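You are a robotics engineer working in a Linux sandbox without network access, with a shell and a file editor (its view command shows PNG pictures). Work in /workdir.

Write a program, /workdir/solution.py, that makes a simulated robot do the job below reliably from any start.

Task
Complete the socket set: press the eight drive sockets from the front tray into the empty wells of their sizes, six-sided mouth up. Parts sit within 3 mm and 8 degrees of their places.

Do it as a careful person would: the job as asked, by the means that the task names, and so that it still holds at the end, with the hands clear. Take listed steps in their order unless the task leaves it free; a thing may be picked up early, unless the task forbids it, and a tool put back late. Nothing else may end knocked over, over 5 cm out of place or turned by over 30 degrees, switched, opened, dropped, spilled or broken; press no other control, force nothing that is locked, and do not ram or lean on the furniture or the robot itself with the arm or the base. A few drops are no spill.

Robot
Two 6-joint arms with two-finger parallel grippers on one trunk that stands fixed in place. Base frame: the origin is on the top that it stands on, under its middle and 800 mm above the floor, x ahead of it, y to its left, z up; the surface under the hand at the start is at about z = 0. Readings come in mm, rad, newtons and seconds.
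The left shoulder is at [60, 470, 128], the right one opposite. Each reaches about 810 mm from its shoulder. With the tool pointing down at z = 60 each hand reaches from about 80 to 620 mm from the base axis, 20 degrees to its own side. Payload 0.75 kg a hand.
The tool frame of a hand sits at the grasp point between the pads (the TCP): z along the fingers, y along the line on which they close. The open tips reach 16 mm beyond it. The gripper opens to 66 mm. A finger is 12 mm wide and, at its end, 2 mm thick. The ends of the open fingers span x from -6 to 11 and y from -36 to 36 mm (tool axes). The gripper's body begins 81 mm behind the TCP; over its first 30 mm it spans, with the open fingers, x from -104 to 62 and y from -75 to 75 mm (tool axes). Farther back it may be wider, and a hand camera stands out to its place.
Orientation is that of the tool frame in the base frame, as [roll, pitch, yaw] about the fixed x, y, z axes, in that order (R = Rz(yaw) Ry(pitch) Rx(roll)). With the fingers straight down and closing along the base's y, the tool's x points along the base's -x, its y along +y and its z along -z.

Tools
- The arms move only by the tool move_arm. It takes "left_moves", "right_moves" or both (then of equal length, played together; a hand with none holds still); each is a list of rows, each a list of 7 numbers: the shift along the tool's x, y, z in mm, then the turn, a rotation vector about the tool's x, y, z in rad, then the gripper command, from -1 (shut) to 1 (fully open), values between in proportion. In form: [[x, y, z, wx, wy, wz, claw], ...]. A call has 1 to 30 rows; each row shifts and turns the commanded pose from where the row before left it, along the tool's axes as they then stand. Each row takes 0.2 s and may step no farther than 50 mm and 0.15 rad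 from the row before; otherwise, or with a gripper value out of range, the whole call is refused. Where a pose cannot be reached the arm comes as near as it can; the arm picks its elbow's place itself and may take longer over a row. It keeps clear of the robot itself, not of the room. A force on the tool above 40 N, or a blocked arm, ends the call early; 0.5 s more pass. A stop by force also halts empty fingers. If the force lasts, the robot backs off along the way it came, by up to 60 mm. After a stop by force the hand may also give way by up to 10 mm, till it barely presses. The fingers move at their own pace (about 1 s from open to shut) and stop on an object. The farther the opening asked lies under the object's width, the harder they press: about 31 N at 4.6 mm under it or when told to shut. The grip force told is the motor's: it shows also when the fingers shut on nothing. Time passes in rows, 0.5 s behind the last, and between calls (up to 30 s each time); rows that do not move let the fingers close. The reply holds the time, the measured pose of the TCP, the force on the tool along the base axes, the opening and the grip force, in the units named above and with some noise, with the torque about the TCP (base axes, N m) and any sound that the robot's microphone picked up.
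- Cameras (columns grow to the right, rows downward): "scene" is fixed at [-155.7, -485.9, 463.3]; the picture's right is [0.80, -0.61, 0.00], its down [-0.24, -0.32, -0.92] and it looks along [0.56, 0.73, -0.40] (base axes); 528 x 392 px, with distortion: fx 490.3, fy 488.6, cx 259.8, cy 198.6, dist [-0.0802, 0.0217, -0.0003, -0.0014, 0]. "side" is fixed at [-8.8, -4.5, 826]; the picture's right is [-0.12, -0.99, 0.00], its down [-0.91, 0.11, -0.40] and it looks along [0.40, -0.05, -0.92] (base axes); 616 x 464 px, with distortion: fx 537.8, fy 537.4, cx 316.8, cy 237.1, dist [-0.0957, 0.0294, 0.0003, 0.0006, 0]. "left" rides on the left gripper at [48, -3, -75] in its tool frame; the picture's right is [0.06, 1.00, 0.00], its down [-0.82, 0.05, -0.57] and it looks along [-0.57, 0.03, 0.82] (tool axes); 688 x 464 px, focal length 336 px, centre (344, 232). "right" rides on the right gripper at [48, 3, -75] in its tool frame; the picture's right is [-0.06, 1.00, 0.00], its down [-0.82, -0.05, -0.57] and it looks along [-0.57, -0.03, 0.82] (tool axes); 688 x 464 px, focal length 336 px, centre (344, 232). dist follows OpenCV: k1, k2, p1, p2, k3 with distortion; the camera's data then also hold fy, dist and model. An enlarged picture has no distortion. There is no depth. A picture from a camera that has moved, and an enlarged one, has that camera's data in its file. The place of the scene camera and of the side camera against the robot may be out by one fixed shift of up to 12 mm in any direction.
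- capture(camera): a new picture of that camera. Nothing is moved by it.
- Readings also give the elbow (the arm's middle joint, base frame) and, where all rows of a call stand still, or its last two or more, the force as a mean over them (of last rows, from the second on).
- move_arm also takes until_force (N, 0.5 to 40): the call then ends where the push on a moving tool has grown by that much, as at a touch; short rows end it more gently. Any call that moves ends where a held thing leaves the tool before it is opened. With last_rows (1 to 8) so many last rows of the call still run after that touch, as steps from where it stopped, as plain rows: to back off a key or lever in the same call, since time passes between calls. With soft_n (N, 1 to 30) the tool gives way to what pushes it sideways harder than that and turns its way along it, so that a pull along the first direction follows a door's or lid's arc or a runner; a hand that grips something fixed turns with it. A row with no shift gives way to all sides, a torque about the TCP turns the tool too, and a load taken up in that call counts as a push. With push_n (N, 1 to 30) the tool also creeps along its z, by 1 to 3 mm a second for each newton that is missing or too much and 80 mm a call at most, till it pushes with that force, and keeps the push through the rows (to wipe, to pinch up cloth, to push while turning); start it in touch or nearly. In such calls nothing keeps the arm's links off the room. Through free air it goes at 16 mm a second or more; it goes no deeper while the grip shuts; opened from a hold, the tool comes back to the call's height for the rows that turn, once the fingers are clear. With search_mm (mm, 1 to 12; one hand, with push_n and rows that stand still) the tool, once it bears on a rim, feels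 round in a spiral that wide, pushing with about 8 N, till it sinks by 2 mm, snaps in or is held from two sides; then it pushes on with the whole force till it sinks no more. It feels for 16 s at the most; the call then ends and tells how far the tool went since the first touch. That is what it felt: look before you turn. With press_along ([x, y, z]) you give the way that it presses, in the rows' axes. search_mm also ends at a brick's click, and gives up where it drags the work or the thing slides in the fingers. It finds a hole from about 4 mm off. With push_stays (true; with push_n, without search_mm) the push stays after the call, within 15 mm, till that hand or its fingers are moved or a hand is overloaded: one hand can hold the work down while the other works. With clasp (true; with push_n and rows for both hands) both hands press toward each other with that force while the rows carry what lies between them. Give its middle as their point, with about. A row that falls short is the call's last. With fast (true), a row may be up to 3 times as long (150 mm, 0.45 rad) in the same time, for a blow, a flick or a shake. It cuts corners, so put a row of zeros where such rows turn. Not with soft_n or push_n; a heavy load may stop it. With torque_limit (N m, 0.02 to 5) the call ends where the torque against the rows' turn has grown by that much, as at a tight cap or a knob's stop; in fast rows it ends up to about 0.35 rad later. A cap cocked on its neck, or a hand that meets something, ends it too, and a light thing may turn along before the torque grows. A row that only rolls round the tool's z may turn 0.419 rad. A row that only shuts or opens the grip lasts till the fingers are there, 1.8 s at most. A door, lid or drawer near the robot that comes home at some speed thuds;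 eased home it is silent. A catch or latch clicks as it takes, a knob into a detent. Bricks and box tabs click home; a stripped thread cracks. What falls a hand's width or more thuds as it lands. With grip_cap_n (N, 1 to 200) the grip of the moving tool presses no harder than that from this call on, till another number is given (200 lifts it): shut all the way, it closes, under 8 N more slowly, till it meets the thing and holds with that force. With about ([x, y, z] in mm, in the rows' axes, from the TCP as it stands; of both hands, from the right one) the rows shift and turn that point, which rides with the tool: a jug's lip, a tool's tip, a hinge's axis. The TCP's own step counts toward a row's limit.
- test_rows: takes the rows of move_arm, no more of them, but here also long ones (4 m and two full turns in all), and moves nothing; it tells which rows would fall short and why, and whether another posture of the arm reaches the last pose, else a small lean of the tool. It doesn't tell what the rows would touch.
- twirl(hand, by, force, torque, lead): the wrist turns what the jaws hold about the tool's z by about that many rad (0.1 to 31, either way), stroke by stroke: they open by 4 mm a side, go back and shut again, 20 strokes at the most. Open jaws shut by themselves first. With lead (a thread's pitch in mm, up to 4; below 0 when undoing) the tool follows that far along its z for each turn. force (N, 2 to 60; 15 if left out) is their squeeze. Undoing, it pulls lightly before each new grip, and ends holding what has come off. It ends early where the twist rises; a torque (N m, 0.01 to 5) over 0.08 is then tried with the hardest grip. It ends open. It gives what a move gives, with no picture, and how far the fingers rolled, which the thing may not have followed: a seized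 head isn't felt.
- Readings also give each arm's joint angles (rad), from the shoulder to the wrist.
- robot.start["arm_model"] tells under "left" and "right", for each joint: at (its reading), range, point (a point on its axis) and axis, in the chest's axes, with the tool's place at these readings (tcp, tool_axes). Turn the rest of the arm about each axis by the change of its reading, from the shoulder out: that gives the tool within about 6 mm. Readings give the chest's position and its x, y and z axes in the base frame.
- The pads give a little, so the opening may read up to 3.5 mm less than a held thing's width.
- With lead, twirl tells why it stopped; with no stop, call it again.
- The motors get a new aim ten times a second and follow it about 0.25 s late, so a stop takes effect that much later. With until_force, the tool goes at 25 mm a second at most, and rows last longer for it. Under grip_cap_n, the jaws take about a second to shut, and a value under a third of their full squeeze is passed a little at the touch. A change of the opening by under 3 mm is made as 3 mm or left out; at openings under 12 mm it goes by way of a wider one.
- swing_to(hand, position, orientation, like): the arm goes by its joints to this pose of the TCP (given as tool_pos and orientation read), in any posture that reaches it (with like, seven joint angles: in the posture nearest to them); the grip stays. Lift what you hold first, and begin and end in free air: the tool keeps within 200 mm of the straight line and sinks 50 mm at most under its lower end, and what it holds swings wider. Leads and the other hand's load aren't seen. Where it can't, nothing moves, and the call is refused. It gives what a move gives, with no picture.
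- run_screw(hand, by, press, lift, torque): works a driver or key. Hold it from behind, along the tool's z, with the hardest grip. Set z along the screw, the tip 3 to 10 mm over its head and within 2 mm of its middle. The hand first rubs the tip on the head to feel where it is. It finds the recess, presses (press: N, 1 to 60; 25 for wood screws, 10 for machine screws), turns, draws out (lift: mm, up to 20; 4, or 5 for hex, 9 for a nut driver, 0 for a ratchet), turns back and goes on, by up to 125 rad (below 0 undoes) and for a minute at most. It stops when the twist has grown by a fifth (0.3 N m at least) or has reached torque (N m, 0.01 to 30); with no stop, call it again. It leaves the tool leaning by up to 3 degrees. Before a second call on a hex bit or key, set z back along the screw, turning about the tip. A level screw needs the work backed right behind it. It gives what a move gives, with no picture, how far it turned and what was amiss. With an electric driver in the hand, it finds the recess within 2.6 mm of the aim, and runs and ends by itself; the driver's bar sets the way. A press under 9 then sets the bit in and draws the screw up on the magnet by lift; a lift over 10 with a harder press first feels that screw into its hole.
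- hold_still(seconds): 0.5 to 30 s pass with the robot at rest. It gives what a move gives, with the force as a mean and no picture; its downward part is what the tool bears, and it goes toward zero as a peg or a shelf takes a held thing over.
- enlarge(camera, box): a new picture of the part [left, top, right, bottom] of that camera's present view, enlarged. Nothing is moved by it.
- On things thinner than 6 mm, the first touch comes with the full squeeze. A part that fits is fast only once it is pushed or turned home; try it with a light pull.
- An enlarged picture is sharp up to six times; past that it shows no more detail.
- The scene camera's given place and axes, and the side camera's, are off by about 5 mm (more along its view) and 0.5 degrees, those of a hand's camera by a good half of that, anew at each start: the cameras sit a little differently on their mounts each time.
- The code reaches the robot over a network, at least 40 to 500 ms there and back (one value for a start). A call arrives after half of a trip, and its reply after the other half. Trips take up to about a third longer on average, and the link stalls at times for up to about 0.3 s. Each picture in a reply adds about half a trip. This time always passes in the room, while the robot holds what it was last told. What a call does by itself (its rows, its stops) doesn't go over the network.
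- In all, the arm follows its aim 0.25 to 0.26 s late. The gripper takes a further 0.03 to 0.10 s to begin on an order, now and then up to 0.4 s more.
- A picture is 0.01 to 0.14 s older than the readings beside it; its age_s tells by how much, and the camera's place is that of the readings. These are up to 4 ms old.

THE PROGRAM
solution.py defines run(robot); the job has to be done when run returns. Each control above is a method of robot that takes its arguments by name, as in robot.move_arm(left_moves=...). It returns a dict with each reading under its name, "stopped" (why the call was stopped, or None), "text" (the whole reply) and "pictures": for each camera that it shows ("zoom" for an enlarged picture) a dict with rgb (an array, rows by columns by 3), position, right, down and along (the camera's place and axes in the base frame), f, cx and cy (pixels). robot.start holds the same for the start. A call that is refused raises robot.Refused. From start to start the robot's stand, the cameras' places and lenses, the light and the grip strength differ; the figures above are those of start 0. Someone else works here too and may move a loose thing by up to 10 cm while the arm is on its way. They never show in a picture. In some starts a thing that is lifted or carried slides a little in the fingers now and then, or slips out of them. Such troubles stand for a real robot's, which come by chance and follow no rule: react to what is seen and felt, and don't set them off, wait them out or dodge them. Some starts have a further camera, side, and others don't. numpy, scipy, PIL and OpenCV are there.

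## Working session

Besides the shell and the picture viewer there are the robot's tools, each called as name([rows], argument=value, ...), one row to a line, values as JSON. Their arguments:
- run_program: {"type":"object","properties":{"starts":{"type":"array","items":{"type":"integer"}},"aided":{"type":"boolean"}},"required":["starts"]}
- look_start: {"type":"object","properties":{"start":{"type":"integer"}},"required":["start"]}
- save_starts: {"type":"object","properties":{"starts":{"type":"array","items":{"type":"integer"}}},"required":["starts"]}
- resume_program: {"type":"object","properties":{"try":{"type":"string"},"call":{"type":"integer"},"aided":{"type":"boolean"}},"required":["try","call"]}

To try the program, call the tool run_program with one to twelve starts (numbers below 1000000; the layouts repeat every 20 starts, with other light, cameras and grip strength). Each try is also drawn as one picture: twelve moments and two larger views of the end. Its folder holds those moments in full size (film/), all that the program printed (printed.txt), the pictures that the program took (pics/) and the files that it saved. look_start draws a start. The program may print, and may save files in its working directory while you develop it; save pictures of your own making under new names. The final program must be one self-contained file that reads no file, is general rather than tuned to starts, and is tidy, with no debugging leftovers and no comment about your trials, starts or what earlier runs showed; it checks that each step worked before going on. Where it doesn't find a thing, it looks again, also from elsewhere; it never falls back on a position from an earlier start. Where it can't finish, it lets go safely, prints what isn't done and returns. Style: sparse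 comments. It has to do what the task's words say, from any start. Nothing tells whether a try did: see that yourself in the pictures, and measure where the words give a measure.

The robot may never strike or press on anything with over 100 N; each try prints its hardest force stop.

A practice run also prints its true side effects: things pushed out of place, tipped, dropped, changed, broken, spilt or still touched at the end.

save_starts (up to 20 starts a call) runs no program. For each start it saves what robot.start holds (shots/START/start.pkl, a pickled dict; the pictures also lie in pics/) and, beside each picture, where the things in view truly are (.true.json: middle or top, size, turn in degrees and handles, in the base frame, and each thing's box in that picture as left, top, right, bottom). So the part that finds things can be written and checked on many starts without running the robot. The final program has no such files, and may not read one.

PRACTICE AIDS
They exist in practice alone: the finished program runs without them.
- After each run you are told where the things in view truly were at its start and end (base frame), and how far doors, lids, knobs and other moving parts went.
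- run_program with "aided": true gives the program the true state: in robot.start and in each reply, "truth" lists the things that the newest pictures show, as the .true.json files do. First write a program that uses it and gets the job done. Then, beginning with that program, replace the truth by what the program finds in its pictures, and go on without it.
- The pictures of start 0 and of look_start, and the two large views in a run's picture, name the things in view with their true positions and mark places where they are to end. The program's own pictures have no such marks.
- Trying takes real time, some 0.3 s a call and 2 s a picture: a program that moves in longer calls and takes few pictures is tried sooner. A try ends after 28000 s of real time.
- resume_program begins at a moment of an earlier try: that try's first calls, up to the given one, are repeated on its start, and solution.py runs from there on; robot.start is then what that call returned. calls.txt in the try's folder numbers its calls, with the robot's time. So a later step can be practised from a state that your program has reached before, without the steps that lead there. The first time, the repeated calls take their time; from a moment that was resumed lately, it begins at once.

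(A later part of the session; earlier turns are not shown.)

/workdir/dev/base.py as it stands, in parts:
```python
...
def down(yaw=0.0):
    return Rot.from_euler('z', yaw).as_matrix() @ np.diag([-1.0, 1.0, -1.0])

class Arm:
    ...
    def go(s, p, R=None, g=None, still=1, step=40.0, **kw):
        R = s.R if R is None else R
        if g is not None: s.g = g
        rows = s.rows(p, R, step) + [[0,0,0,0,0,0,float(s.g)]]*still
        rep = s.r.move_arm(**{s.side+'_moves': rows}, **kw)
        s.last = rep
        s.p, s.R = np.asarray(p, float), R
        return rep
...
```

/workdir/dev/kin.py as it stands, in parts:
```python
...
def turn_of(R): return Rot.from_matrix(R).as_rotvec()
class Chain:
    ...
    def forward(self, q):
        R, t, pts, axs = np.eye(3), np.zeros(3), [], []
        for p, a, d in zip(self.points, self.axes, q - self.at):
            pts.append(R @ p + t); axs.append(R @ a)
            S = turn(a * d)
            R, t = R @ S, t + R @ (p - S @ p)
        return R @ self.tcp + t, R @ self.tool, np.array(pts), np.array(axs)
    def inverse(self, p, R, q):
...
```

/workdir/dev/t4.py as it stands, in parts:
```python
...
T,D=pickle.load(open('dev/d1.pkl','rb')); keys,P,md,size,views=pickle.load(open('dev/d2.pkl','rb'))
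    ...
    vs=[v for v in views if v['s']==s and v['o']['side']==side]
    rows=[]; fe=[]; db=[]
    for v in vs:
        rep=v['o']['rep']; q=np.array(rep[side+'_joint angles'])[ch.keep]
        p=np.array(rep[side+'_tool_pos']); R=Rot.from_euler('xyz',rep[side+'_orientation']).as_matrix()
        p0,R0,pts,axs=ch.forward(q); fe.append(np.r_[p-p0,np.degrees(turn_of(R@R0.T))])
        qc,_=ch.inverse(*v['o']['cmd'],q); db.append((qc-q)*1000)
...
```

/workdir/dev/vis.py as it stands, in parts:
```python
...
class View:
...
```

```bash
cd /workdir; python3 - <<'EOF'
import pickle
st,log=pickle.load(open('runs/005_start0/log.pkl','rb'))
print(log[0][3].keys(), repr(log[0][3]['text']))
s=open('dev/t4.py').read()
s=s.replace("""        rep=v['o']['rep']; q=np.array(rep[side+'_joint angles'])[ch.keep]
        p=np.array(rep[side+'_tool_pos']); R=Rot.from_euler('xyz',rep[side+'_orientation']).as_matrix()
""","""        R=v['o']['R']@cR.T; p=v['o']['C']-R@cC; q,_=ch.inverse(p,R,ch.at)
""").replace("    rows=[];","""    st=pickle.load(open(f'shots/{s}/start.pkl','rb')); pic=st['pictures'][side]; R=Rot.from_euler('xyz',st[side+'_orientation']).as_matrix()
    cR=R.T@Rot.from_matrix(np.c_[pic['right'],pic['down'],pic['along']]).as_matrix(); cC=R.T@(pic['position']-st[side+'_tool_pos'])
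    rows=[];""")
open('dev/t4.py','w').write(s)
EOF
python3 dev/t4.py
python3 - <<'EOF'
import sys,pickle; sys.path.insert(0,'/workdir/dev')
from kin import *
np.set_printoptions(linewidth=200,suppress=True,precision=2)
log,steps=pickle.load(open('/workdir/runs/004_start0/log.pkl','rb'))
st=pickle.load(open('/workdir/shots/0/start.pkl','rb')); ch=Chain(st['arm_model']['left'],np.array([0,0,128.]))
E=[]
for i,(t,p,R,r) in enumerate(steps):
    q=np.array(r['left_joint angles'])[ch.keep]; p0,R0,_,_=ch.forward(q); qc,_=ch.inverse(p,R,q)
    Rm=Rot.from_euler('xyz',r['left_orientation']).as_matrix()
    qm,_=ch.inverse(np.array(r['left_tool_pos']),Rm,q)
    E.append(np.r_[p0-r['left_tool_pos'],1000*turn_of(R0@Rm.T)])
    if i<30 and i%2==0: print((qc-q)*1000,(qc-qm)*1000,r['left_wrist_force'],r['left_moment'])
print(np.mean(E,0),np.std(E,0))
EOF
```

```text
dict_keys(['stopped', 'text', 'taken', 'truth', 'pictures']) 'taken'
FK err [ 0. -0.  0.  0.  0. -0.] [0. 0. 0. 0. 0. 0.] 
cmd-meas mrad [ 4.44 22.89 23.39  8.58  9.1   9.36] [ 3.14 13.21 14.65  4.3   5.15  7.15]
0 left [] chi 1.31 [0.42 0.57 0.32 0.24 0.25 0.05] 
0 left ['sag'] chi 1.26 [0.39 0.57 0.3  0.22 0.23 0.04] 
0 left ['sag', 'back'] chi 1.17 [0.38 0.52 0.33 0.24 0.23 0.05] 
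0 left ['sag', 'load'] chi 1.17 [0.37 0.52 0.33 0.24 0.23 0.05] 
0 left ['sag', 'lin'] chi 1.13 [0.4  0.49 0.25 0.2  0.21 0.06] 
0 left ['sag', 'lin', 'back'] chi 1.07 [0.37 0.47 0.28 0.22 0.21 0.06] [[0.7, -0.8, 2.2, -0.9, -1.9, 3.4], [-0.5, -0.5, 0.1, -0.2, -0.2, -0.0], [0.0, 0.3, -2.2, 0.0, 1.2, -0.0], [0.1, -0.4, -0.3, -0.5, -0.3, 0.0], [0.0, -0.0, -0.0, 0.0, 0.0, 0.0]]
FK err [ 0.  0.  0. -0.  0.  0.] [0. 0. 0. 0. 0. 0.] 
cmd-meas mrad [ 6.09 37.15 78.61  7.73 45.91 14.18] [ 3.   10.36  9.85  3.81  6.41  7.33]
0 right [] chi 2.64 [0.78 0.59 0.56 0.3  0.32 0.11] 
0 right ['sag'] chi 2.24 [0.78 0.59 0.57 0.24 0.31 0.11] 
0 right ['sag', 'back'] chi 1.99 [0.69 0.54 0.52 0.26 0.35 0.1 ] 
0 right ['sag', 'load'] chi 1.96 [0.68 0.54 0.51 0.25 0.34 0.1 ] 
0 right ['sag', 'lin'] chi 1.69 [0.58 0.46 0.54 0.24 0.31 0.12] 
0 right ['sag', 'lin', 'back'] chi 1.61 [0.55 0.47 0.48 0.24 0.31 0.12] [[1.8, 3.2, -2.3, -5.1, -0.0, 1.5], [-3.4, 0.6, 1.9, -0.4, 0.4, 0.0], [0.0, -1.2, 1.7, -0.1, -2.7, -0.0], [-0.6, 1.1, 0.5, 0.3, 0.6, -0.0], [-0.0, 0.0, 0.0, 0.0, -0.0, -0.0]]
6 left [] chi 9.80 [3.31 1.35 3.12 0.74 2.17 1.54] 
6 left ['sag'] chi 9.75 [3.34 1.31 3.08 0.65 2.18 1.54] 
6 left ['sag', 'back'] chi 9.52 [3.33 1.19 3.11 0.65 2.19 1.48] 
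6 left ['sag', 'load'] chi 9.45 [3.35 1.23 3.04 0.66 2.2  1.47] 
6 left ['sag', 'lin'] chi 9.26 [3.04 1.02 3.04 0.59 2.19 1.47] 
6 left ['sag', 'lin', 'back'] chi 9.02 [3.07 0.97 3.04 0.55 2.18 1.41] [[1.3, -4.9, 6.8, -2.2, -3.6, 7.1], [-0.5, 0.1, -1.5, 0.5, -0.4, -0.1], [0.0, 2.5, -7.0, -0.7, 8.2, -0.0], [1.9, -2.6, -0.8, 0.3, -0.4, 0.3], [-0.1, -0.1, -0.1, -0.2, -0.1, -0.4]]
6 right [] chi 2.84 [0.43 0.97 0.36 0.32 0.21 0.04] 
6 right ['sag'] chi 2.51 [0.49 0.97 0.3  0.25 0.23 0.04] 
6 right ['sag', 'back'] chi 2.25 [0.54 0.88 0.3  0.28 0.27 0.05] 
6 right ['sag', 'load'] chi 2.28 [0.51 0.91 0.31 0.27 0.27 0.05] 
6 right ['sag', 'lin'] chi 1.82 [0.51 0.65 0.28 0.21 0.26 0.11] 
6 right ['sag', 'lin', 'back'] chi 1.70 [0.51 0.64 0.26 0.21 0.26 0.1 ] [[-0.1, 2.1, -4.4, -1.0, 2.7, -4.7], [3.2, -1.8, -6.1, 0.0, 0.1, -0.1], [0.0, -0.6, 4.2, 0.1, -5.6, 0.0], [-0.6, 0.9, 0.9, 0.4, 0.5, 0.0], [-0.0, 0.0, 0.0, -0.1, -0.1, -0.1]]
1 left [] chi 1.38 [0.69 0.63 0.51 0.35 0.35 0.12] 
1 left ['sag'] chi 1.32 [0.69 0.59 0.48 0.34 0.35 0.12] 
1 left ['sag', 'back'] chi 1.29 [0.68 0.59 0.48 0.33 0.34 0.12] 
1 left ['sag', 'load'] chi 1.27 [0.66 0.57 0.47 0.33 0.35 0.12] 
1 left ['sag', 'lin'] chi 1.25 [0.64 0.58 0.47 0.34 0.32 0.11] 
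1 left ['sag', 'lin', 'back'] chi 1.22 [0.64 0.59 0.47 0.34 0.33 0.11] [[0.0, -1.6, 1.8, -0.5, -1.7, 3.1], [-4.5, 0.4, 1.0, 0.3, -0.2, -0.1], [0.0, 0.6, -0.9, -0.0, -2.0, 0.0], [-0.1, -0.6, -0.1, 0.3, -0.4, 0.0], [0.0, 0.0, 0.0, -0.0, -0.0, 0.0]]
1 right [] chi 1.90 [0.92 0.44 0.38 0.1  0.6  0.07] 
1 right ['sag'] chi 1.74 [0.96 0.41 0.3  0.11 0.62 0.07] 
1 right ['sag', 'back'] chi 1.68 [0.97 0.37 0.3  0.11 0.61 0.07] 
1 right ['sag', 'load'] chi 1.65 [0.95 0.37 0.27 0.11 0.6  0.07] 
1 right ['sag', 'lin'] chi 1.71 [0.98 0.39 0.3  0.1  0.62 0.07] 
1 right ['sag', 'lin', 'back'] chi 1.65 [0.97 0.37 0.3  0.1  0.62 0.07] [[1.5, 0.8, 0.9, -3.1, -1.1, -4.1], [6.4, 0.6, -6.8, -0.0, 0.4, -0.1], [0.0, -0.3, -0.7, -0.2, -2.2, -0.0], [0.0, 0.0, -0.1, -0.1, 0.2, 0.1], [0.0, -0.0, -0.1, 0.1, -0.0, -0.0]]
[ -3.94  -1.58  16.33  -8.52 -12.53  -2.72] [ -3.85  -2.37  16.53  -7.19 -12.41  -2.96] [-0.3, -0.5, 0.8] [0.07, -0.01, 0.04]
[-4.49  4.01  7.07 -8.52 -6.85 -3.27] [-4.48  3.29  5.78 -8.16 -5.3  -3.35] [-2.0, 1.1, 0.0] [0.07, 0.04, 0.06]
[-4.02  5.64 -2.29 -8.52 -3.13 -2.8 ] [-4.96  6.02 -1.83 -7.2  -2.46 -4.04] [-3.6, 3.1, -0.5] [0.01, -0.06, 0.04]
[-0.54  4.31 -7.73 -8.53 -1.35 -0.32] [ -1.7    4.6   -7.36 -10.17  -0.91   0.02] [-6.6, 5.1, 0.0] [0.02, -0.05, 0.06]
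[ -2.04   7.02 -10.28  -8.53  -0.52  -0.82] [ -2.33   8.17 -11.95  -8.91   1.68  -0.89] [-5.6, 4.7, -0.9] [0.01, 0.0, 0.05]
[ 0.46  1.31  0.27 -8.53 -2.35  3.68] [ 0.51  1.17  0.07 -8.9  -3.34  1.94] [-2.3, 1.8, 0.3] [0.07, 0.02, 0.04]
[ 2.98 -4.36  9.71 -8.52 -3.13  6.2 ] [ 2.74 -4.44  9.42 -7.21 -3.31  3.66] [2.2, -2.9, 1.0] [0.01, 0.04, 0.02]
[ 5.51 -9.99 14.07 -8.52 -4.85  8.73] [  5.6  -10.89  14.66  -9.72  -5.28   8.24] [3.8, -3.3, 1.9] [0.07, 0.01, 0.0]
[  7.06 -15.58   9.33  -8.52  -1.53   9.28] [  6.68 -15.74   9.35  -8.84  -2.11   8.06] [6.0, -3.9, -0.9] [0.05, 0.01, -0.07]
[  7.63 -20.13   8.5   -8.52  -2.15   8.84] [  7.51 -18.4    7.52  -9.33   0.2    9.07] [6.7, -4.3, 0.3] [0.04, 0.03, -0.09]
[  6.22 -19.63   8.58  -9.51   0.27   9.43] [  7.52 -19.29   7.18 -10.     0.67   9.28] [6.0, -4.7, -0.2] [0.04, 0.01, -0.08]
[  7.82 -20.1   12.58  -9.51  -3.26   8.02] [  8.18 -20.33  11.9  -10.03  -2.98   8.94] [6.4, -5.0, 0.7] [0.05, 0.05, -0.04]
[  5.22 -14.63   3.58  -9.51   0.27   5.43] [  4.7  -14.43   3.22 -10.04  -0.19   5.46] [2.8, -2.7, -0.3] [0.0, -0.04, -0.02]
[ 2.63 -9.13 -5.5  -9.52 -0.15  2.84] [ 2.35 -8.99 -5.44 -9.54  0.09  3.99] [-1.6, 1.6, -2.4] [-0.03, -0.02, 0.01]
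[ 0.06 -3.58 -5.67 -9.52  0.47  0.28] [-0.88 -3.51 -7.6  -9.38  0.48  1.66] [-4.4, 1.8, -1.4] [-0.04, -0.09, 0.0]
[-0.03  0.    0.    0.14  0.09 -0.39] [0.23 0.27 0.29 0.77 0.97 0.97]
```

```bash
cd /workdir; cat > dev/t5.py <<'EOF'
import sys,pickle; sys.path.insert(0,'dev')
from vis import *
rows=[]
for s,side in ((0,'left'),(6,'right')):
    st,log=pickle.load(open(f'runs/005_start{s}/log.pkl','rb'))
    G=np.array([View(rep['pictures'][side]).gray for sd,p,R,rep in log if sd==side][:10])
    m=np.percentile(G,75,axis=0)
    m=(255*(m/255)**.5).astype(np.uint8)
    rows.append(cv2.resize(m[120:300,130:560],None,fx=3,fy=3,interpolation=cv2.INTER_CUBIC))
cv2.imwrite('v/a.jpg',np.vstack(rows))
EOF
python3 dev/t5.py
```

```text
(no output)
```

View /workdir/v/a.jpg

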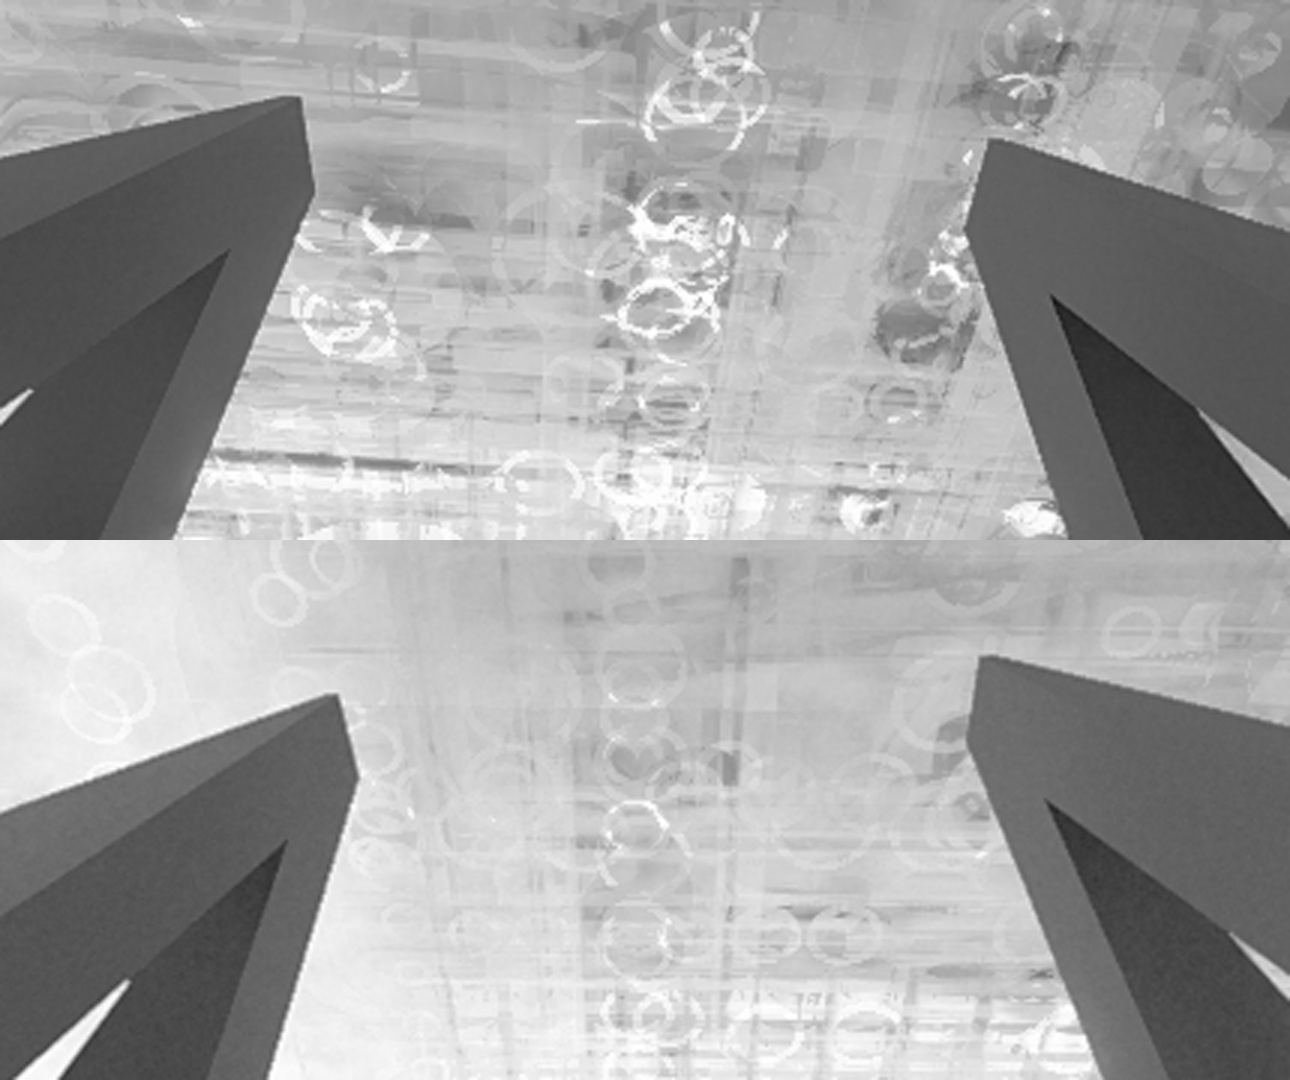

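```bash
cd /workdir; cat > dev/t5.py <<'EOF'
import sys,pickle; sys.path.insert(0,'dev')
from vis import *
np.set_printoptions(linewidth=200,suppress=True,precision=2)
def line(pts):
    l=cv2.fitLine(pts.astype(np.float32),cv2.DIST_HUBER,0,.001,.001).ravel(); return np.cross([l[2],l[3],1],[l[2]+l[0],l[3]+l[1],1])
for s in (0,6,1):
  st,log=pickle.load(open(f'runs/005_start{s}/log.pkl','rb'))
  for side in ('left','right'):
    G=np.array([View(rep['pictures'][side]).gray for sd,p,R,rep in log if sd==side])
    m=np.percentile(G,70,axis=0)
    v=View(st['pictures'][side]); R=Rot.from_euler('xyz',st[side+'_orientation']).as_matrix()
    v.R=R.T@v.R; v.C=R.T@(v.C-st[side+'_tool_pos'])
    k=5; big=cv2.resize(m,None,fx=k,fy=k,interpolation=cv2.INTER_CUBIC)
    fin=np.median(m[215:235,120:160]); bg=np.median(m[100:140,250:440])
    mask=(big<fin+.3*(bg-fin)).astype(np.uint8); mask=cv2.morphologyEx(mask,cv2.MORPH_OPEN,np.ones((9,9)))
    cs=sorted(cv2.findContours(mask,cv2.RETR_EXTERNAL,cv2.CHAIN_APPROX_NONE)[0],key=len)[::-1]
    pts=(np.vstack(cs[:2])[:,0]+.5)/k-.5
    out=[]
    for sg in (-1,1):
        q=pts[(sg*(pts[:,0]-344)>0)&(abs(pts[:,0]-344)<200)&(pts[:,1]>120)&(pts[:,1]<300)]
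        A=q[np.argmin(q[:,1]+sg*q[:,0]*.5)]; B=q[np.argmin(sg*q[:,0])]
        top=line(q[(sg*(q[:,0]-A[0])>8)&(sg*(q[:,0]-A[0])<70)&(q[:,1]<A[1]+30)])
        tip=line(q[(q[:,1]>A[1]+5)&(q[:,1]<B[1]-5)&(sg*(q[:,0]-A[0])<3)])
        far=line(q[(q[:,1]>B[1]+8)&(q[:,1]<B[1]+80)&(sg*(q[:,0]-B[0])<(q[:,1]-B[1])*.7)])
        cs=[np.cross(top,[1,0,-(A[0]+sg*60)]),np.cross(top,tip),np.cross(tip,far),np.cross(far,[0,1,-(B[1]+70)])]
        cs=np.array([c[:2]/c[2] for c in cs]); out.append(cs)
    rays=[np.c_[(c-v.c)/v.f,np.ones(4)]@v.R.T for c in out]
    # camera-relative points from mirror symmetry, inner faces 66 apart
    res=[]
    for i in (1,2):
        a,b=rays[0][i]/rays[0][i][2],rays[1][i]/rays[1][i][2]; z=66/(b[1]-a[1])
        res.append(np.r_[a*z,b*z])
    A=(res[0][:3]+res[0][3:])/2
    t=[r[0]*((A[1]+sg*40)/r[0][1])-A for r,sg in zip(rays,(-1,1))]; f=[r[3]*((A[1]+sg*33)/r[3][1])-A for r,sg in zip(rays,(-1,1))]
    print(s,side,'A',A+v.C,'dx',round(res[0][0]-res[0][3],2),'B-A',(res[1][:3]+res[1][3:])/2-A,'top',t[0],t[1],'far',f[0],f[1])
EOF
python3 dev/t5.py
```

```text
0 left A [10.77  0.72 16.11] dx 0.45 B-A [-10.19   0.05   0.1 ] top [  4.84 -40.   -20.44] [  4.4   40.   -20.37] far [-14.45 -33.   -28.01] [-15.3   33.   -26.62]
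0 right A [12.71 -1.65 10.17] dx -0.4 B-A [-9.95 -0.02  0.  ] top [  3.65 -40.   -17.89] [  4.24  40.   -18.19] far [-14.9  -33.   -25.53] [-13.85  33.   -25.83]
6 left A [ 9.5  -1.36 18.24] dx 0.38 B-A [-10.2    0.06   0.13] top [  5.   -40.   -21.18] [  4.8   40.   -21.76] far [-14.65 -33.   -28.76] [-15.29  33.   -27.18]
6 right A [ 4.35  1.36 20.78] dx -0.24 B-A [-10.19  -0.08   0.15] top [  5.95 -40.   -24.62] [  5.72  40.   -23.1 ] far [-14.96 -33.   -29.67] [-14.7  33.  -28.9]
1 left A [14.17 -0.36 15.04] dx 0.26 B-A [-10.24  -0.01   0.19] top [  4.33 -40.   -19.28] [  3.91  40.   -19.03] far [-14.59 -33.   -28.09] [-15.41  33.   -26.11]
1 right A [ 1.81 -1.44 20.16] dx -0.57 B-A [-10.15  -0.04   0.14] top [  5.88 -40.   -24.08] [  6.73  40.   -24.62] far [-15.11 -33.   -29.21] [-13.52  33.   -29.52]
```

```bash
cd /workdir; cat dev/base.py dev/kin.py > solution.py; cat >> solution.py <<'EOF'

def run(robot):
    out=[]
    a = Arm(robot,'left'); ch=Chain(robot.start['arm_model']['left'],np.array(robot.start['chest position']))
    def goq(q,tag,still=0):
        p,R,_,_=ch.forward(q); r=a.go(p,R,still=still)
        out.append((tag,q.copy(),{k:v for k,v in r.items() if k.startswith('left') or k=='clock'}))
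    for P in ([280,200,130],[470,130,130]):
        q0,_=ch.inverse(np.array(P,float),down(),ch.at)
        goq(q0,'start'); goq(q0-0.05,'pre')
        sg=np.array([1,1,1,1,-1,1.])
        goq(q0-0.05*sg,'pre')
        for d in list(range(-20,30,3))+list(range(26,-30,-3)):
            goq(q0+d*1e-3*sg,'tri')
        rng=np.random.default_rng(1)
        for k in range(16):
            goq(q0+rng.uniform(-.05,.05,6),'rand',still=3)
        for k in range(6):
            qq=q0+rng.uniform(-.03,.03,6); rows=[]
            amp=np.array([10,30,30,14,14,14])*1e-3
            N=28
            for i in range(N):
                p,R,_,_=ch.forward(qq+amp*(1-(i//2+1)/(N//2))*(-1)**(i//2)); rows+=a.rows(p,R,n=1); a.p,a.R=p,R
            r=a.last=robot.move_arm(left_moves=rows)
            out.append(('dither',qq.copy(),{k:v for k,v in r.items() if k.startswith('left') or k=='clock'}))
    pickle.dump((robot.start['arm_model'],out),open('log.pkl','wb'))
EOF
```

```text
(no output)
```

run_program(starts=[0,6])

```text
start 0: the program crashed; ended at 56 s after 56 calls; force stops 0; side effects: none; picture: runs/006_start0/film.png
truly, at the start (base frame, mm): three-eighths drive socket middle [311.0, 108.0, 23.0], turned -90.0 degrees; three-eighths drive socket middle [310.0, -64.0, 23.0], turned -90.0 degrees; three-eighths drive socket middle [310.0, 22.0, 23.0], turned 83.0 degrees; three-eighths drive socket middle [329.0, 151.0, 21.0], turned 83.0 degrees; three-eighths drive socket middle [310.0, -150.0, 21.0], turned 78.0 degrees; three-eighths drive socket middle [328.0, -21.0, 21.0], turned 87.0 degrees; quarter drive socket middle [329.0, 65.0, 20.0], turned 80.0 degrees; quarter drive socket middle [320.0, -116.0, 20.0], turned -9.0 degrees; small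 ratchet reversing lever middle [401.0, 144.0, 36.0], turned to -24.0 degrees (shut -24.0, open 24.0); small ratchet release button middle [402.0, 163.0, 36.0], slid to -0.0 (shut 0.0, open 2.0); small ratchet middle [402.0, 102.0, 30.0], turned -90.0 degrees; quarter drive socket middle [342.0, -218.0, 26.0], turned 153.0 degrees; quarter drive socket middle [309.0, -218.0, 26.0], turned -12.0 degrees; quarter drive socket middle [294.0, -218.0, 26.0], turned 159.0 degrees; quarter drive socket middle [360.0, -218.0, 26.0], turned 87.0 degrees; quarter drive socket middle [324.0, 220.0, 26.0], turned 90.0 degrees
truly, at the end (base frame, mm): three-eighths drive socket middle [311.0, 108.0, 23.0], turned -90.0 degrees; three-eighths drive socket middle [310.0, -64.0, 23.0], turned -90.0 degrees; three-eighths drive socket middle [310.0, 22.0, 23.0], turned 83.0 degrees; three-eighths drive socket middle [329.0, 151.0, 21.0], turned 83.0 degrees; three-eighths drive socket middle [310.0, -150.0, 21.0], turned 78.0 degrees; three-eighths drive socket middle [328.0, -21.0, 21.0], turned 87.0 degrees; quarter drive socket middle [329.0, 65.0, 20.0], turned 80.0 degrees; quarter drive socket middle [320.0, -116.0, 20.0], turned -9.0 degrees; quarter drive socket middle [292.0, 220.0, 26.0], turned 36.0 degrees; quarter drive socket middle [264.0, 220.0, 26.0], turned 98.0 degrees; quarter drive socket middle [307.0, 220.0, 26.0], turned -105.0 degrees; quarter drive socket middle [324.0, 220.0, 26.0], turned 90.0 degrees; quarter drive socket middle [341.0, 220.0, 26.0], turned 88.0 degrees; quarter drive socket middle [360.0, 220.0, 26.0], turned 89.0 degrees; flange nut middle [310.0, 282.0, 23.0], turned -90.0 degrees; wide stud washer middle [310.0, 282.0, 19.0], turned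 -90.0 degrees
truly, parts that move: small ratchet reversing lever turns from -24 (shut) to 24 (open) degrees: -24 at the start, -24 to -24 on the way, -24 at the end; small ratchet release button slides from 0 (shut) to 2 (open) mm: -0 at the start, -0 to -0 on the way, -0 at the end
Traceback (most recent call last):
  File "solution.py", line 92, in run
    r=a.last=robot.move_arm(left_moves=rows)
             ~~~~~~~~~~~~~~^^^^^^^^^^^^^^^^^
Refused: row 1 steps farther than a row can; nothing moved

start 6: the program crashed; ended at 61 s after 56 calls; force stops 0; side effects: none; picture: runs/006_start6/film.png
truly, at the start (base frame, mm): three-eighths drive socket middle [311.0, 108.0, 23.0], turned -90.0 degrees; three-eighths drive socket middle [310.0, -64.0, 23.0], turned -90.0 degrees; three-eighths drive socket middle [310.0, 22.0, 23.0], turned 83.0 degrees; three-eighths drive socket middle [329.0, 151.0, 21.0], turned 83.0 degrees; three-eighths drive socket middle [310.0, -150.0, 21.0], turned 78.0 degrees; three-eighths drive socket middle [328.0, -21.0, 21.0], turned 87.0 degrees; quarter drive socket middle [329.0, 65.0, 20.0], turned 80.0 degrees; quarter drive socket middle [320.0, -116.0, 20.0], turned -9.0 degrees; small ratchet release button middle [402.0, 163.0, 36.0], slid to -0.0 (shut 0.0, open 2.0); small ratchet reversing lever middle [401.0, 144.0, 36.0], turned to -24.0 degrees (shut -24.0, open 24.0); quarter drive socket middle [360.0, 220.0, 26.0], turned 89.0 degrees; quarter drive socket middle [379.0, 220.0, 26.0], turned -42.0 degrees; quarter drive socket middle [341.0, 220.0, 26.0], turned 88.0 degrees; quarter drive socket middle [401.0, 218.0, 26.0], turned 150.0 degrees; quarter drive socket middle [324.0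, 220.0, 26.0], turned 90.0 degrees; quarter drive socket middle [307.0, 220.0, 26.0], turned -105.0 degrees
truly, at the end (base frame, mm): three-eighths drive socket middle [311.0, 108.0, 23.0], turned -90.0 degrees; three-eighths drive socket middle [310.0, -64.0, 23.0], turned -90.0 degrees; three-eighths drive socket middle [310.0, 22.0, 23.0], turned 83.0 degrees; three-eighths drive socket middle [329.0, 151.0, 21.0], turned 83.0 degrees; three-eighths drive socket middle [310.0, -150.0, 21.0], turned 78.0 degrees; three-eighths drive socket middle [328.0, -21.0, 21.0], turned 87.0 degrees; quarter drive socket middle [329.0, 65.0, 20.0], turned 80.0 degrees; quarter drive socket middle [320.0, -116.0, 20.0], turned -9.0 degrees; quarter drive socket middle [292.0, 220.0, 26.0], turned 36.0 degrees; quarter drive socket middle [264.0, 220.0, 26.0], turned 98.0 degrees; quarter drive socket middle [307.0, 220.0, 26.0], turned -105.0 degrees; quarter drive socket middle [324.0, 220.0, 26.0], turned 90.0 degrees; quarter drive socket middle [341.0, 220.0, 26.0], turned 88.0 degrees; quarter drive socket middle [360.0, 220.0, 26.0], turned 89.0 degrees; flange nut middle [310.0, 282.0, 23.0], turned -90.0 degrees; quarter drive socket middle [379.0, 220.0, 26.0], turned -42.0 degrees
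truly, parts that move: small ratchet release button slides from 0 (shut) to 2 (open) mm: -0 at the start, -0 to -0 on the way, -0 at the end; small ratchet reversing lever turns from -24 (shut) to 24 (open) degrees: -24 at the start, -24 to -24 on the way, -24 at the end
Traceback (most recent call last):
  File "solution.py", line 92, in run
    r=a.last=robot.move_arm(left_moves=rows)
             ~~~~~~~~~~~~~~^^^^^^^^^^^^^^^^^
Refused: row 1 steps farther than a row can; nothing moved
```

```bash
cd /workdir; sed -i "s/qq=q0+rng.uniform(-.03,.03,6); rows=\[\]/qq=q0+rng.uniform(-.03,.03,6); rows=[]; goq(qq,'pre')/" solution.py; sed -i "s/amp=np.array(\[10,30,30,14,14,14\])/amp=np.array([10,26,26,14,14,14])/" solution.py; grep -n "goq(qq" solution.py
```

```text
87:            qq=q0+rng.uniform(-.03,.03,6); rows=[]; goq(qq,'pre')
```

run_program(starts=[0], aided=true)

```text
start 0: the program ran to its end; ended at 199 s after 134 calls; force stops 0; side effects: none; picture: runs/007_start0/film.png
truly, at the start (base frame, mm): three-eighths drive socket middle [311.0, 108.0, 23.0], turned -90.0 degrees; three-eighths drive socket middle [310.0, -64.0, 23.0], turned -90.0 degrees; three-eighths drive socket middle [310.0, 22.0, 23.0], turned 83.0 degrees; three-eighths drive socket middle [329.0, 151.0, 21.0], turned 83.0 degrees; three-eighths drive socket middle [310.0, -150.0, 21.0], turned 78.0 degrees; three-eighths drive socket middle [328.0, -21.0, 21.0], turned 87.0 degrees; quarter drive socket middle [329.0, 65.0, 20.0], turned 80.0 degrees; quarter drive socket middle [320.0, -116.0, 20.0], turned -9.0 degrees; small ratchet reversing lever middle [401.0, 144.0, 36.0], turned to -24.0 degrees (shut -24.0, open 24.0); small ratchet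 release button middle [402.0, 163.0, 36.0], slid to -0.0 (shut 0.0, open 2.0); small ratchet middle [402.0, 102.0, 30.0], turned -90.0 degrees; quarter drive socket middle [342.0, -218.0, 26.0], turned 153.0 degrees; quarter drive socket middle [309.0, -218.0, 26.0], turned -12.0 degrees; quarter drive socket middle [294.0, -218.0, 26.0], turned 159.0 degrees; quarter drive socket middle [360.0, -218.0, 26.0], turned 87.0 degrees; quarter drive socket middle [324.0, 220.0, 26.0], turned 90.0 degrees
truly, at the end (base frame, mm): three-eighths drive socket middle [311.0, 108.0, 23.0], turned -90.0 degrees; three-eighths drive socket middle [310.0, -64.0, 23.0], turned -90.0 degrees; three-eighths drive socket middle [310.0, 22.0, 23.0], turned 83.0 degrees; three-eighths drive socket middle [329.0, 151.0, 21.0], turned 83.0 degrees; three-eighths drive socket middle [310.0, -150.0, 21.0], turned 78.0 degrees; three-eighths drive socket middle [328.0, -21.0, 21.0], turned 87.0 degrees; quarter drive socket middle [329.0, 65.0, 20.0], turned 80.0 degrees; quarter drive socket middle [320.0, -116.0, 20.0], turned -9.0 degrees; large ratchet reversing lever middle [469.0, 142.0, 36.0], turned to -24.0 degrees (shut -24.0, open 24.0); large ratchet release button middle [471.0, 166.0, 36.0], slid to -0.0 (shut 0.0, open 2.0); large ratchet middle [470.0, 81.0, 28.0], turned -90.0 degrees; three-eighths drive socket middle [510.0, 151.0, 25.0], turned -99.0 degrees; three-eighths drive socket middle [510.0, 125.0, 23.0], turned -61.0 degrees; small ratchet reversing lever middle [401.0, 144.0, 36.0], turned to -24.0 degrees (shut -24.0, open 24.0); small ratchet release button middle [402.0, 163.0, 36.0], slid to -0.0 (shut 0.0, open 2.0); three-eighths drive socket middle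 [512.0, 198.0, 25.0], turned -111.0 degrees
truly, parts that move: small ratchet reversing lever turns from -24 (shut) to 24 (open) degrees: -24 at the start, -24 to -24 on the way, -24 at the end; small ratchet release button slides from 0 (shut) to 2 (open) mm: -0 at the start, -0 to -0 on the way, -0 at the end; large ratchet reversing lever turns from -24 (shut) to 24 (open) degrees: -24 at the start, -24 to -24 on the way, -24 at the end; large ratchet release button slides from 0 (shut) to 2 (open) mm: -0 at the start, -0 to -0 on the way, -0 at the end
```

```bash
cd /workdir; cat > dev/t6.py <<'EOF'
import sys,pickle,glob; sys.path.insert(0,'dev')
from kin import *
np.set_printoptions(linewidth=200,suppress=True,precision=1)
am,out=pickle.load(open(sorted(glob.glob('runs/*/log.pkl'))[-1],'rb'))
ch=Chain(am['left'],np.array([0,0,128.]))
W=1400;H=150; img=np.full((6*H,W,3),255,np.uint8); Q=[];U=[]
for t,qc,r in out:
    q=np.array(r['left_joint angles'])[ch.keep]
    qm,_=ch.inverse(np.array(r['left_tool_pos']),Rot.from_euler('xyz',r['left_orientation']).as_matrix(),q)
    q=(q+qm)/2; Q.append(q); U.append((qc-q)*1000)
Q=np.array(Q);U=np.array(U); dq=np.diff(Q,axis=0,prepend=Q[:1])*1000
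col=dict(tri=(0,0,0),rand=(255,0,0),dither=(0,0,255),pre=(180,180,180),start=(180,180,180))
for j in range(6):
    k=2.5 if j in(1,2) else 5
    for y in range(-30,31,10):
        if abs(y*k)<H/2: cv2.line(img,(0,int(j*H+H/2-y*k)),(W,int(j*H+H/2-y*k)),(200,200,200) if y else (100,100,100),1)
    for i,(t,qc,r) in enumerate(out):
        x=int(10+i*(W-20)/len(out)); y=int(j*H+H/2-U[i,j]*k)
        cv2.circle(img,(x,y),3,col[t],-1 if dq[i,j]>0 else 1)
        if t=='tri': cv2.line(img,(x,int(j*H+H/2)),(x,int(j*H+H/2-dq[i,j]*k)),(0,160,0),2)
cv2.imwrite('v/a.png',img)
EOF
python3 dev/t6.py
```

```text
(no output)
```

View /workdir/v/a.png

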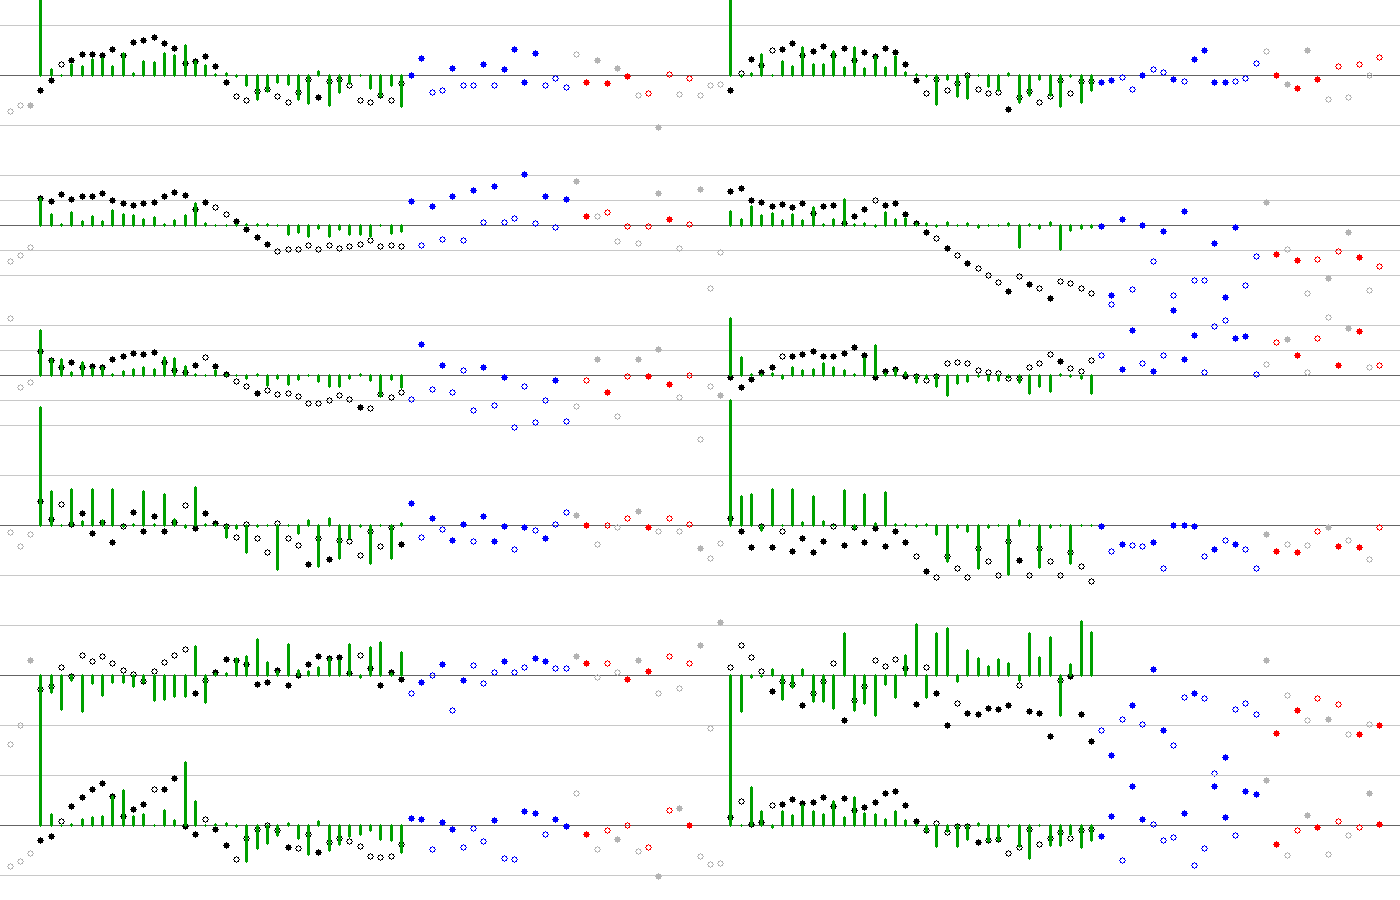

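```bash
cd /workdir; cat >> dev/t6.py <<'EOF'
TAU=[]
for (t,qc,r),q in zip(out,Q):
    p,R,pts,axs=ch.forward(q); TAU.append(np.cross(axs,p-pts)@np.array(r['left_wrist_force'])/1000+axs@np.array(r['left_moment']))
TAU=np.array(TAU); np.set_printoptions(precision=3)
tags=np.array([o[0] for o in out]); half=np.arange(len(out))>=len(out)//2
for h in (0,1):
  for tg in ('tri','rand','dither'):
    m=(tags==tg)&(half==h); s=''
    for j in range(6):
        k=np.polyfit(U[m,j],TAU[m,j],1); s+=' | k %6.1f u0 %5.1f res %.3f tau %5.2f..%5.2f'%(k[0]*1000,-k[1]/k[0],np.std(np.polyval(k,U[m,j])-TAU[m,j]),TAU[m,j].min(),TAU[m,j].max()) if j in(0,1,2,4) else ''
    print(h,tg[:4],s)
m=(tags=='rand')
print(np.c_[U[m][:,1:3],TAU[m][:,1:3]][:20])
EOF
python3 dev/t6.py
```

```text
0 tri  | k  -20.0 u0   1.4 res 0.205 tau -0.43.. 0.56 | k  -74.4 u0   3.1 res 0.197 tau -0.84.. 1.15 | k  -97.6 u0  -1.0 res 0.390 tau -1.11.. 1.57 | k  -21.8 u0  -0.5 res 0.186 tau -0.33.. 0.47
0 rand  | k  -61.5 u0   0.4 res 0.130 tau -0.37.. 0.43 | k    9.0 u0 -23.3 res 0.471 tau -0.53.. 1.20 | k -129.0 u0  -4.4 res 0.825 tau -1.88.. 1.94 | k  -62.9 u0   0.9 res 0.779 tau -1.09.. 1.06
0 dith  | k    8.9 u0  -4.8 res 0.139 tau -0.11.. 0.27 | k   23.7 u0   2.0 res 0.196 tau -0.37.. 0.32 | k  -94.2 u0  -5.3 res 0.292 tau -0.72.. 0.49 | k    6.1 u0  27.9 res 0.158 tau -0.29.. 0.19
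1 tri  | k  -21.7 u0   0.2 res 0.217 tau -0.64.. 0.42 | k  -58.3 u0  -2.9 res 0.596 tau -1.42.. 2.19 | k  -47.2 u0   6.9 res 1.066 tau -1.72.. 2.80 | k  -48.1 u0  -1.5 res 0.668 tau -1.74.. 1.97
1 rand  | k  -96.3 u0   0.4 res 0.265 tau -0.59.. 0.74 | k   33.7 u0 -13.7 res 0.812 tau -1.23.. 1.38 | k  -96.5 u0  10.8 res 1.844 tau -3.03.. 2.59 | k -106.4 u0 -10.3 res 1.504 tau -2.38.. 2.01
1 dith  | k  -16.4 u0  -7.3 res 0.163 tau -0.36.. 0.09 | k -110.5 u0 -11.8 res 0.644 tau -1.00.. 1.26 | k  -81.5 u0  10.1 res 0.872 tau -1.94.. 1.13 | k -168.7 u0  -9.2 res 0.402 tau -1.40.. 0.45
[[  9.481  -9.674   0.448   1.872]
 [ -8.248  12.082  -0.415  -1.877]
 [  7.4    -5.796   0.084   0.764]
 [ -5.657   3.814  -0.049  -0.736]
 [ 11.212  -6.9     0.488   1.923]
 [ -6.069   1.926   0.259  -0.963]
 [ 13.864 -14.215   0.489   1.937]
 [  1.167   3.189   0.156  -1.354]
 [ 15.31  -12.104   0.693   1.58 ]
 [  0.934  -0.846  -0.382  -1.759]
 [  2.495 -20.829   1.2     1.221]
 [ 20.124  -4.463  -0.533  -0.267]
 [  0.627 -18.851   0.915   1.052]
 [ 11.538 -10.283   0.059   0.948]
 [ -0.866  -2.305  -0.052  -1.742]
 [ 10.292 -18.668   0.737   1.737]
 [ -0.444   7.918   0.102   0.811]
 [-31.761  31.643  -0.758  -2.49 ]
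 [  2.356   2.003   0.577   1.877]
 [-25.74   17.936  -1.228  -3.032]]
```

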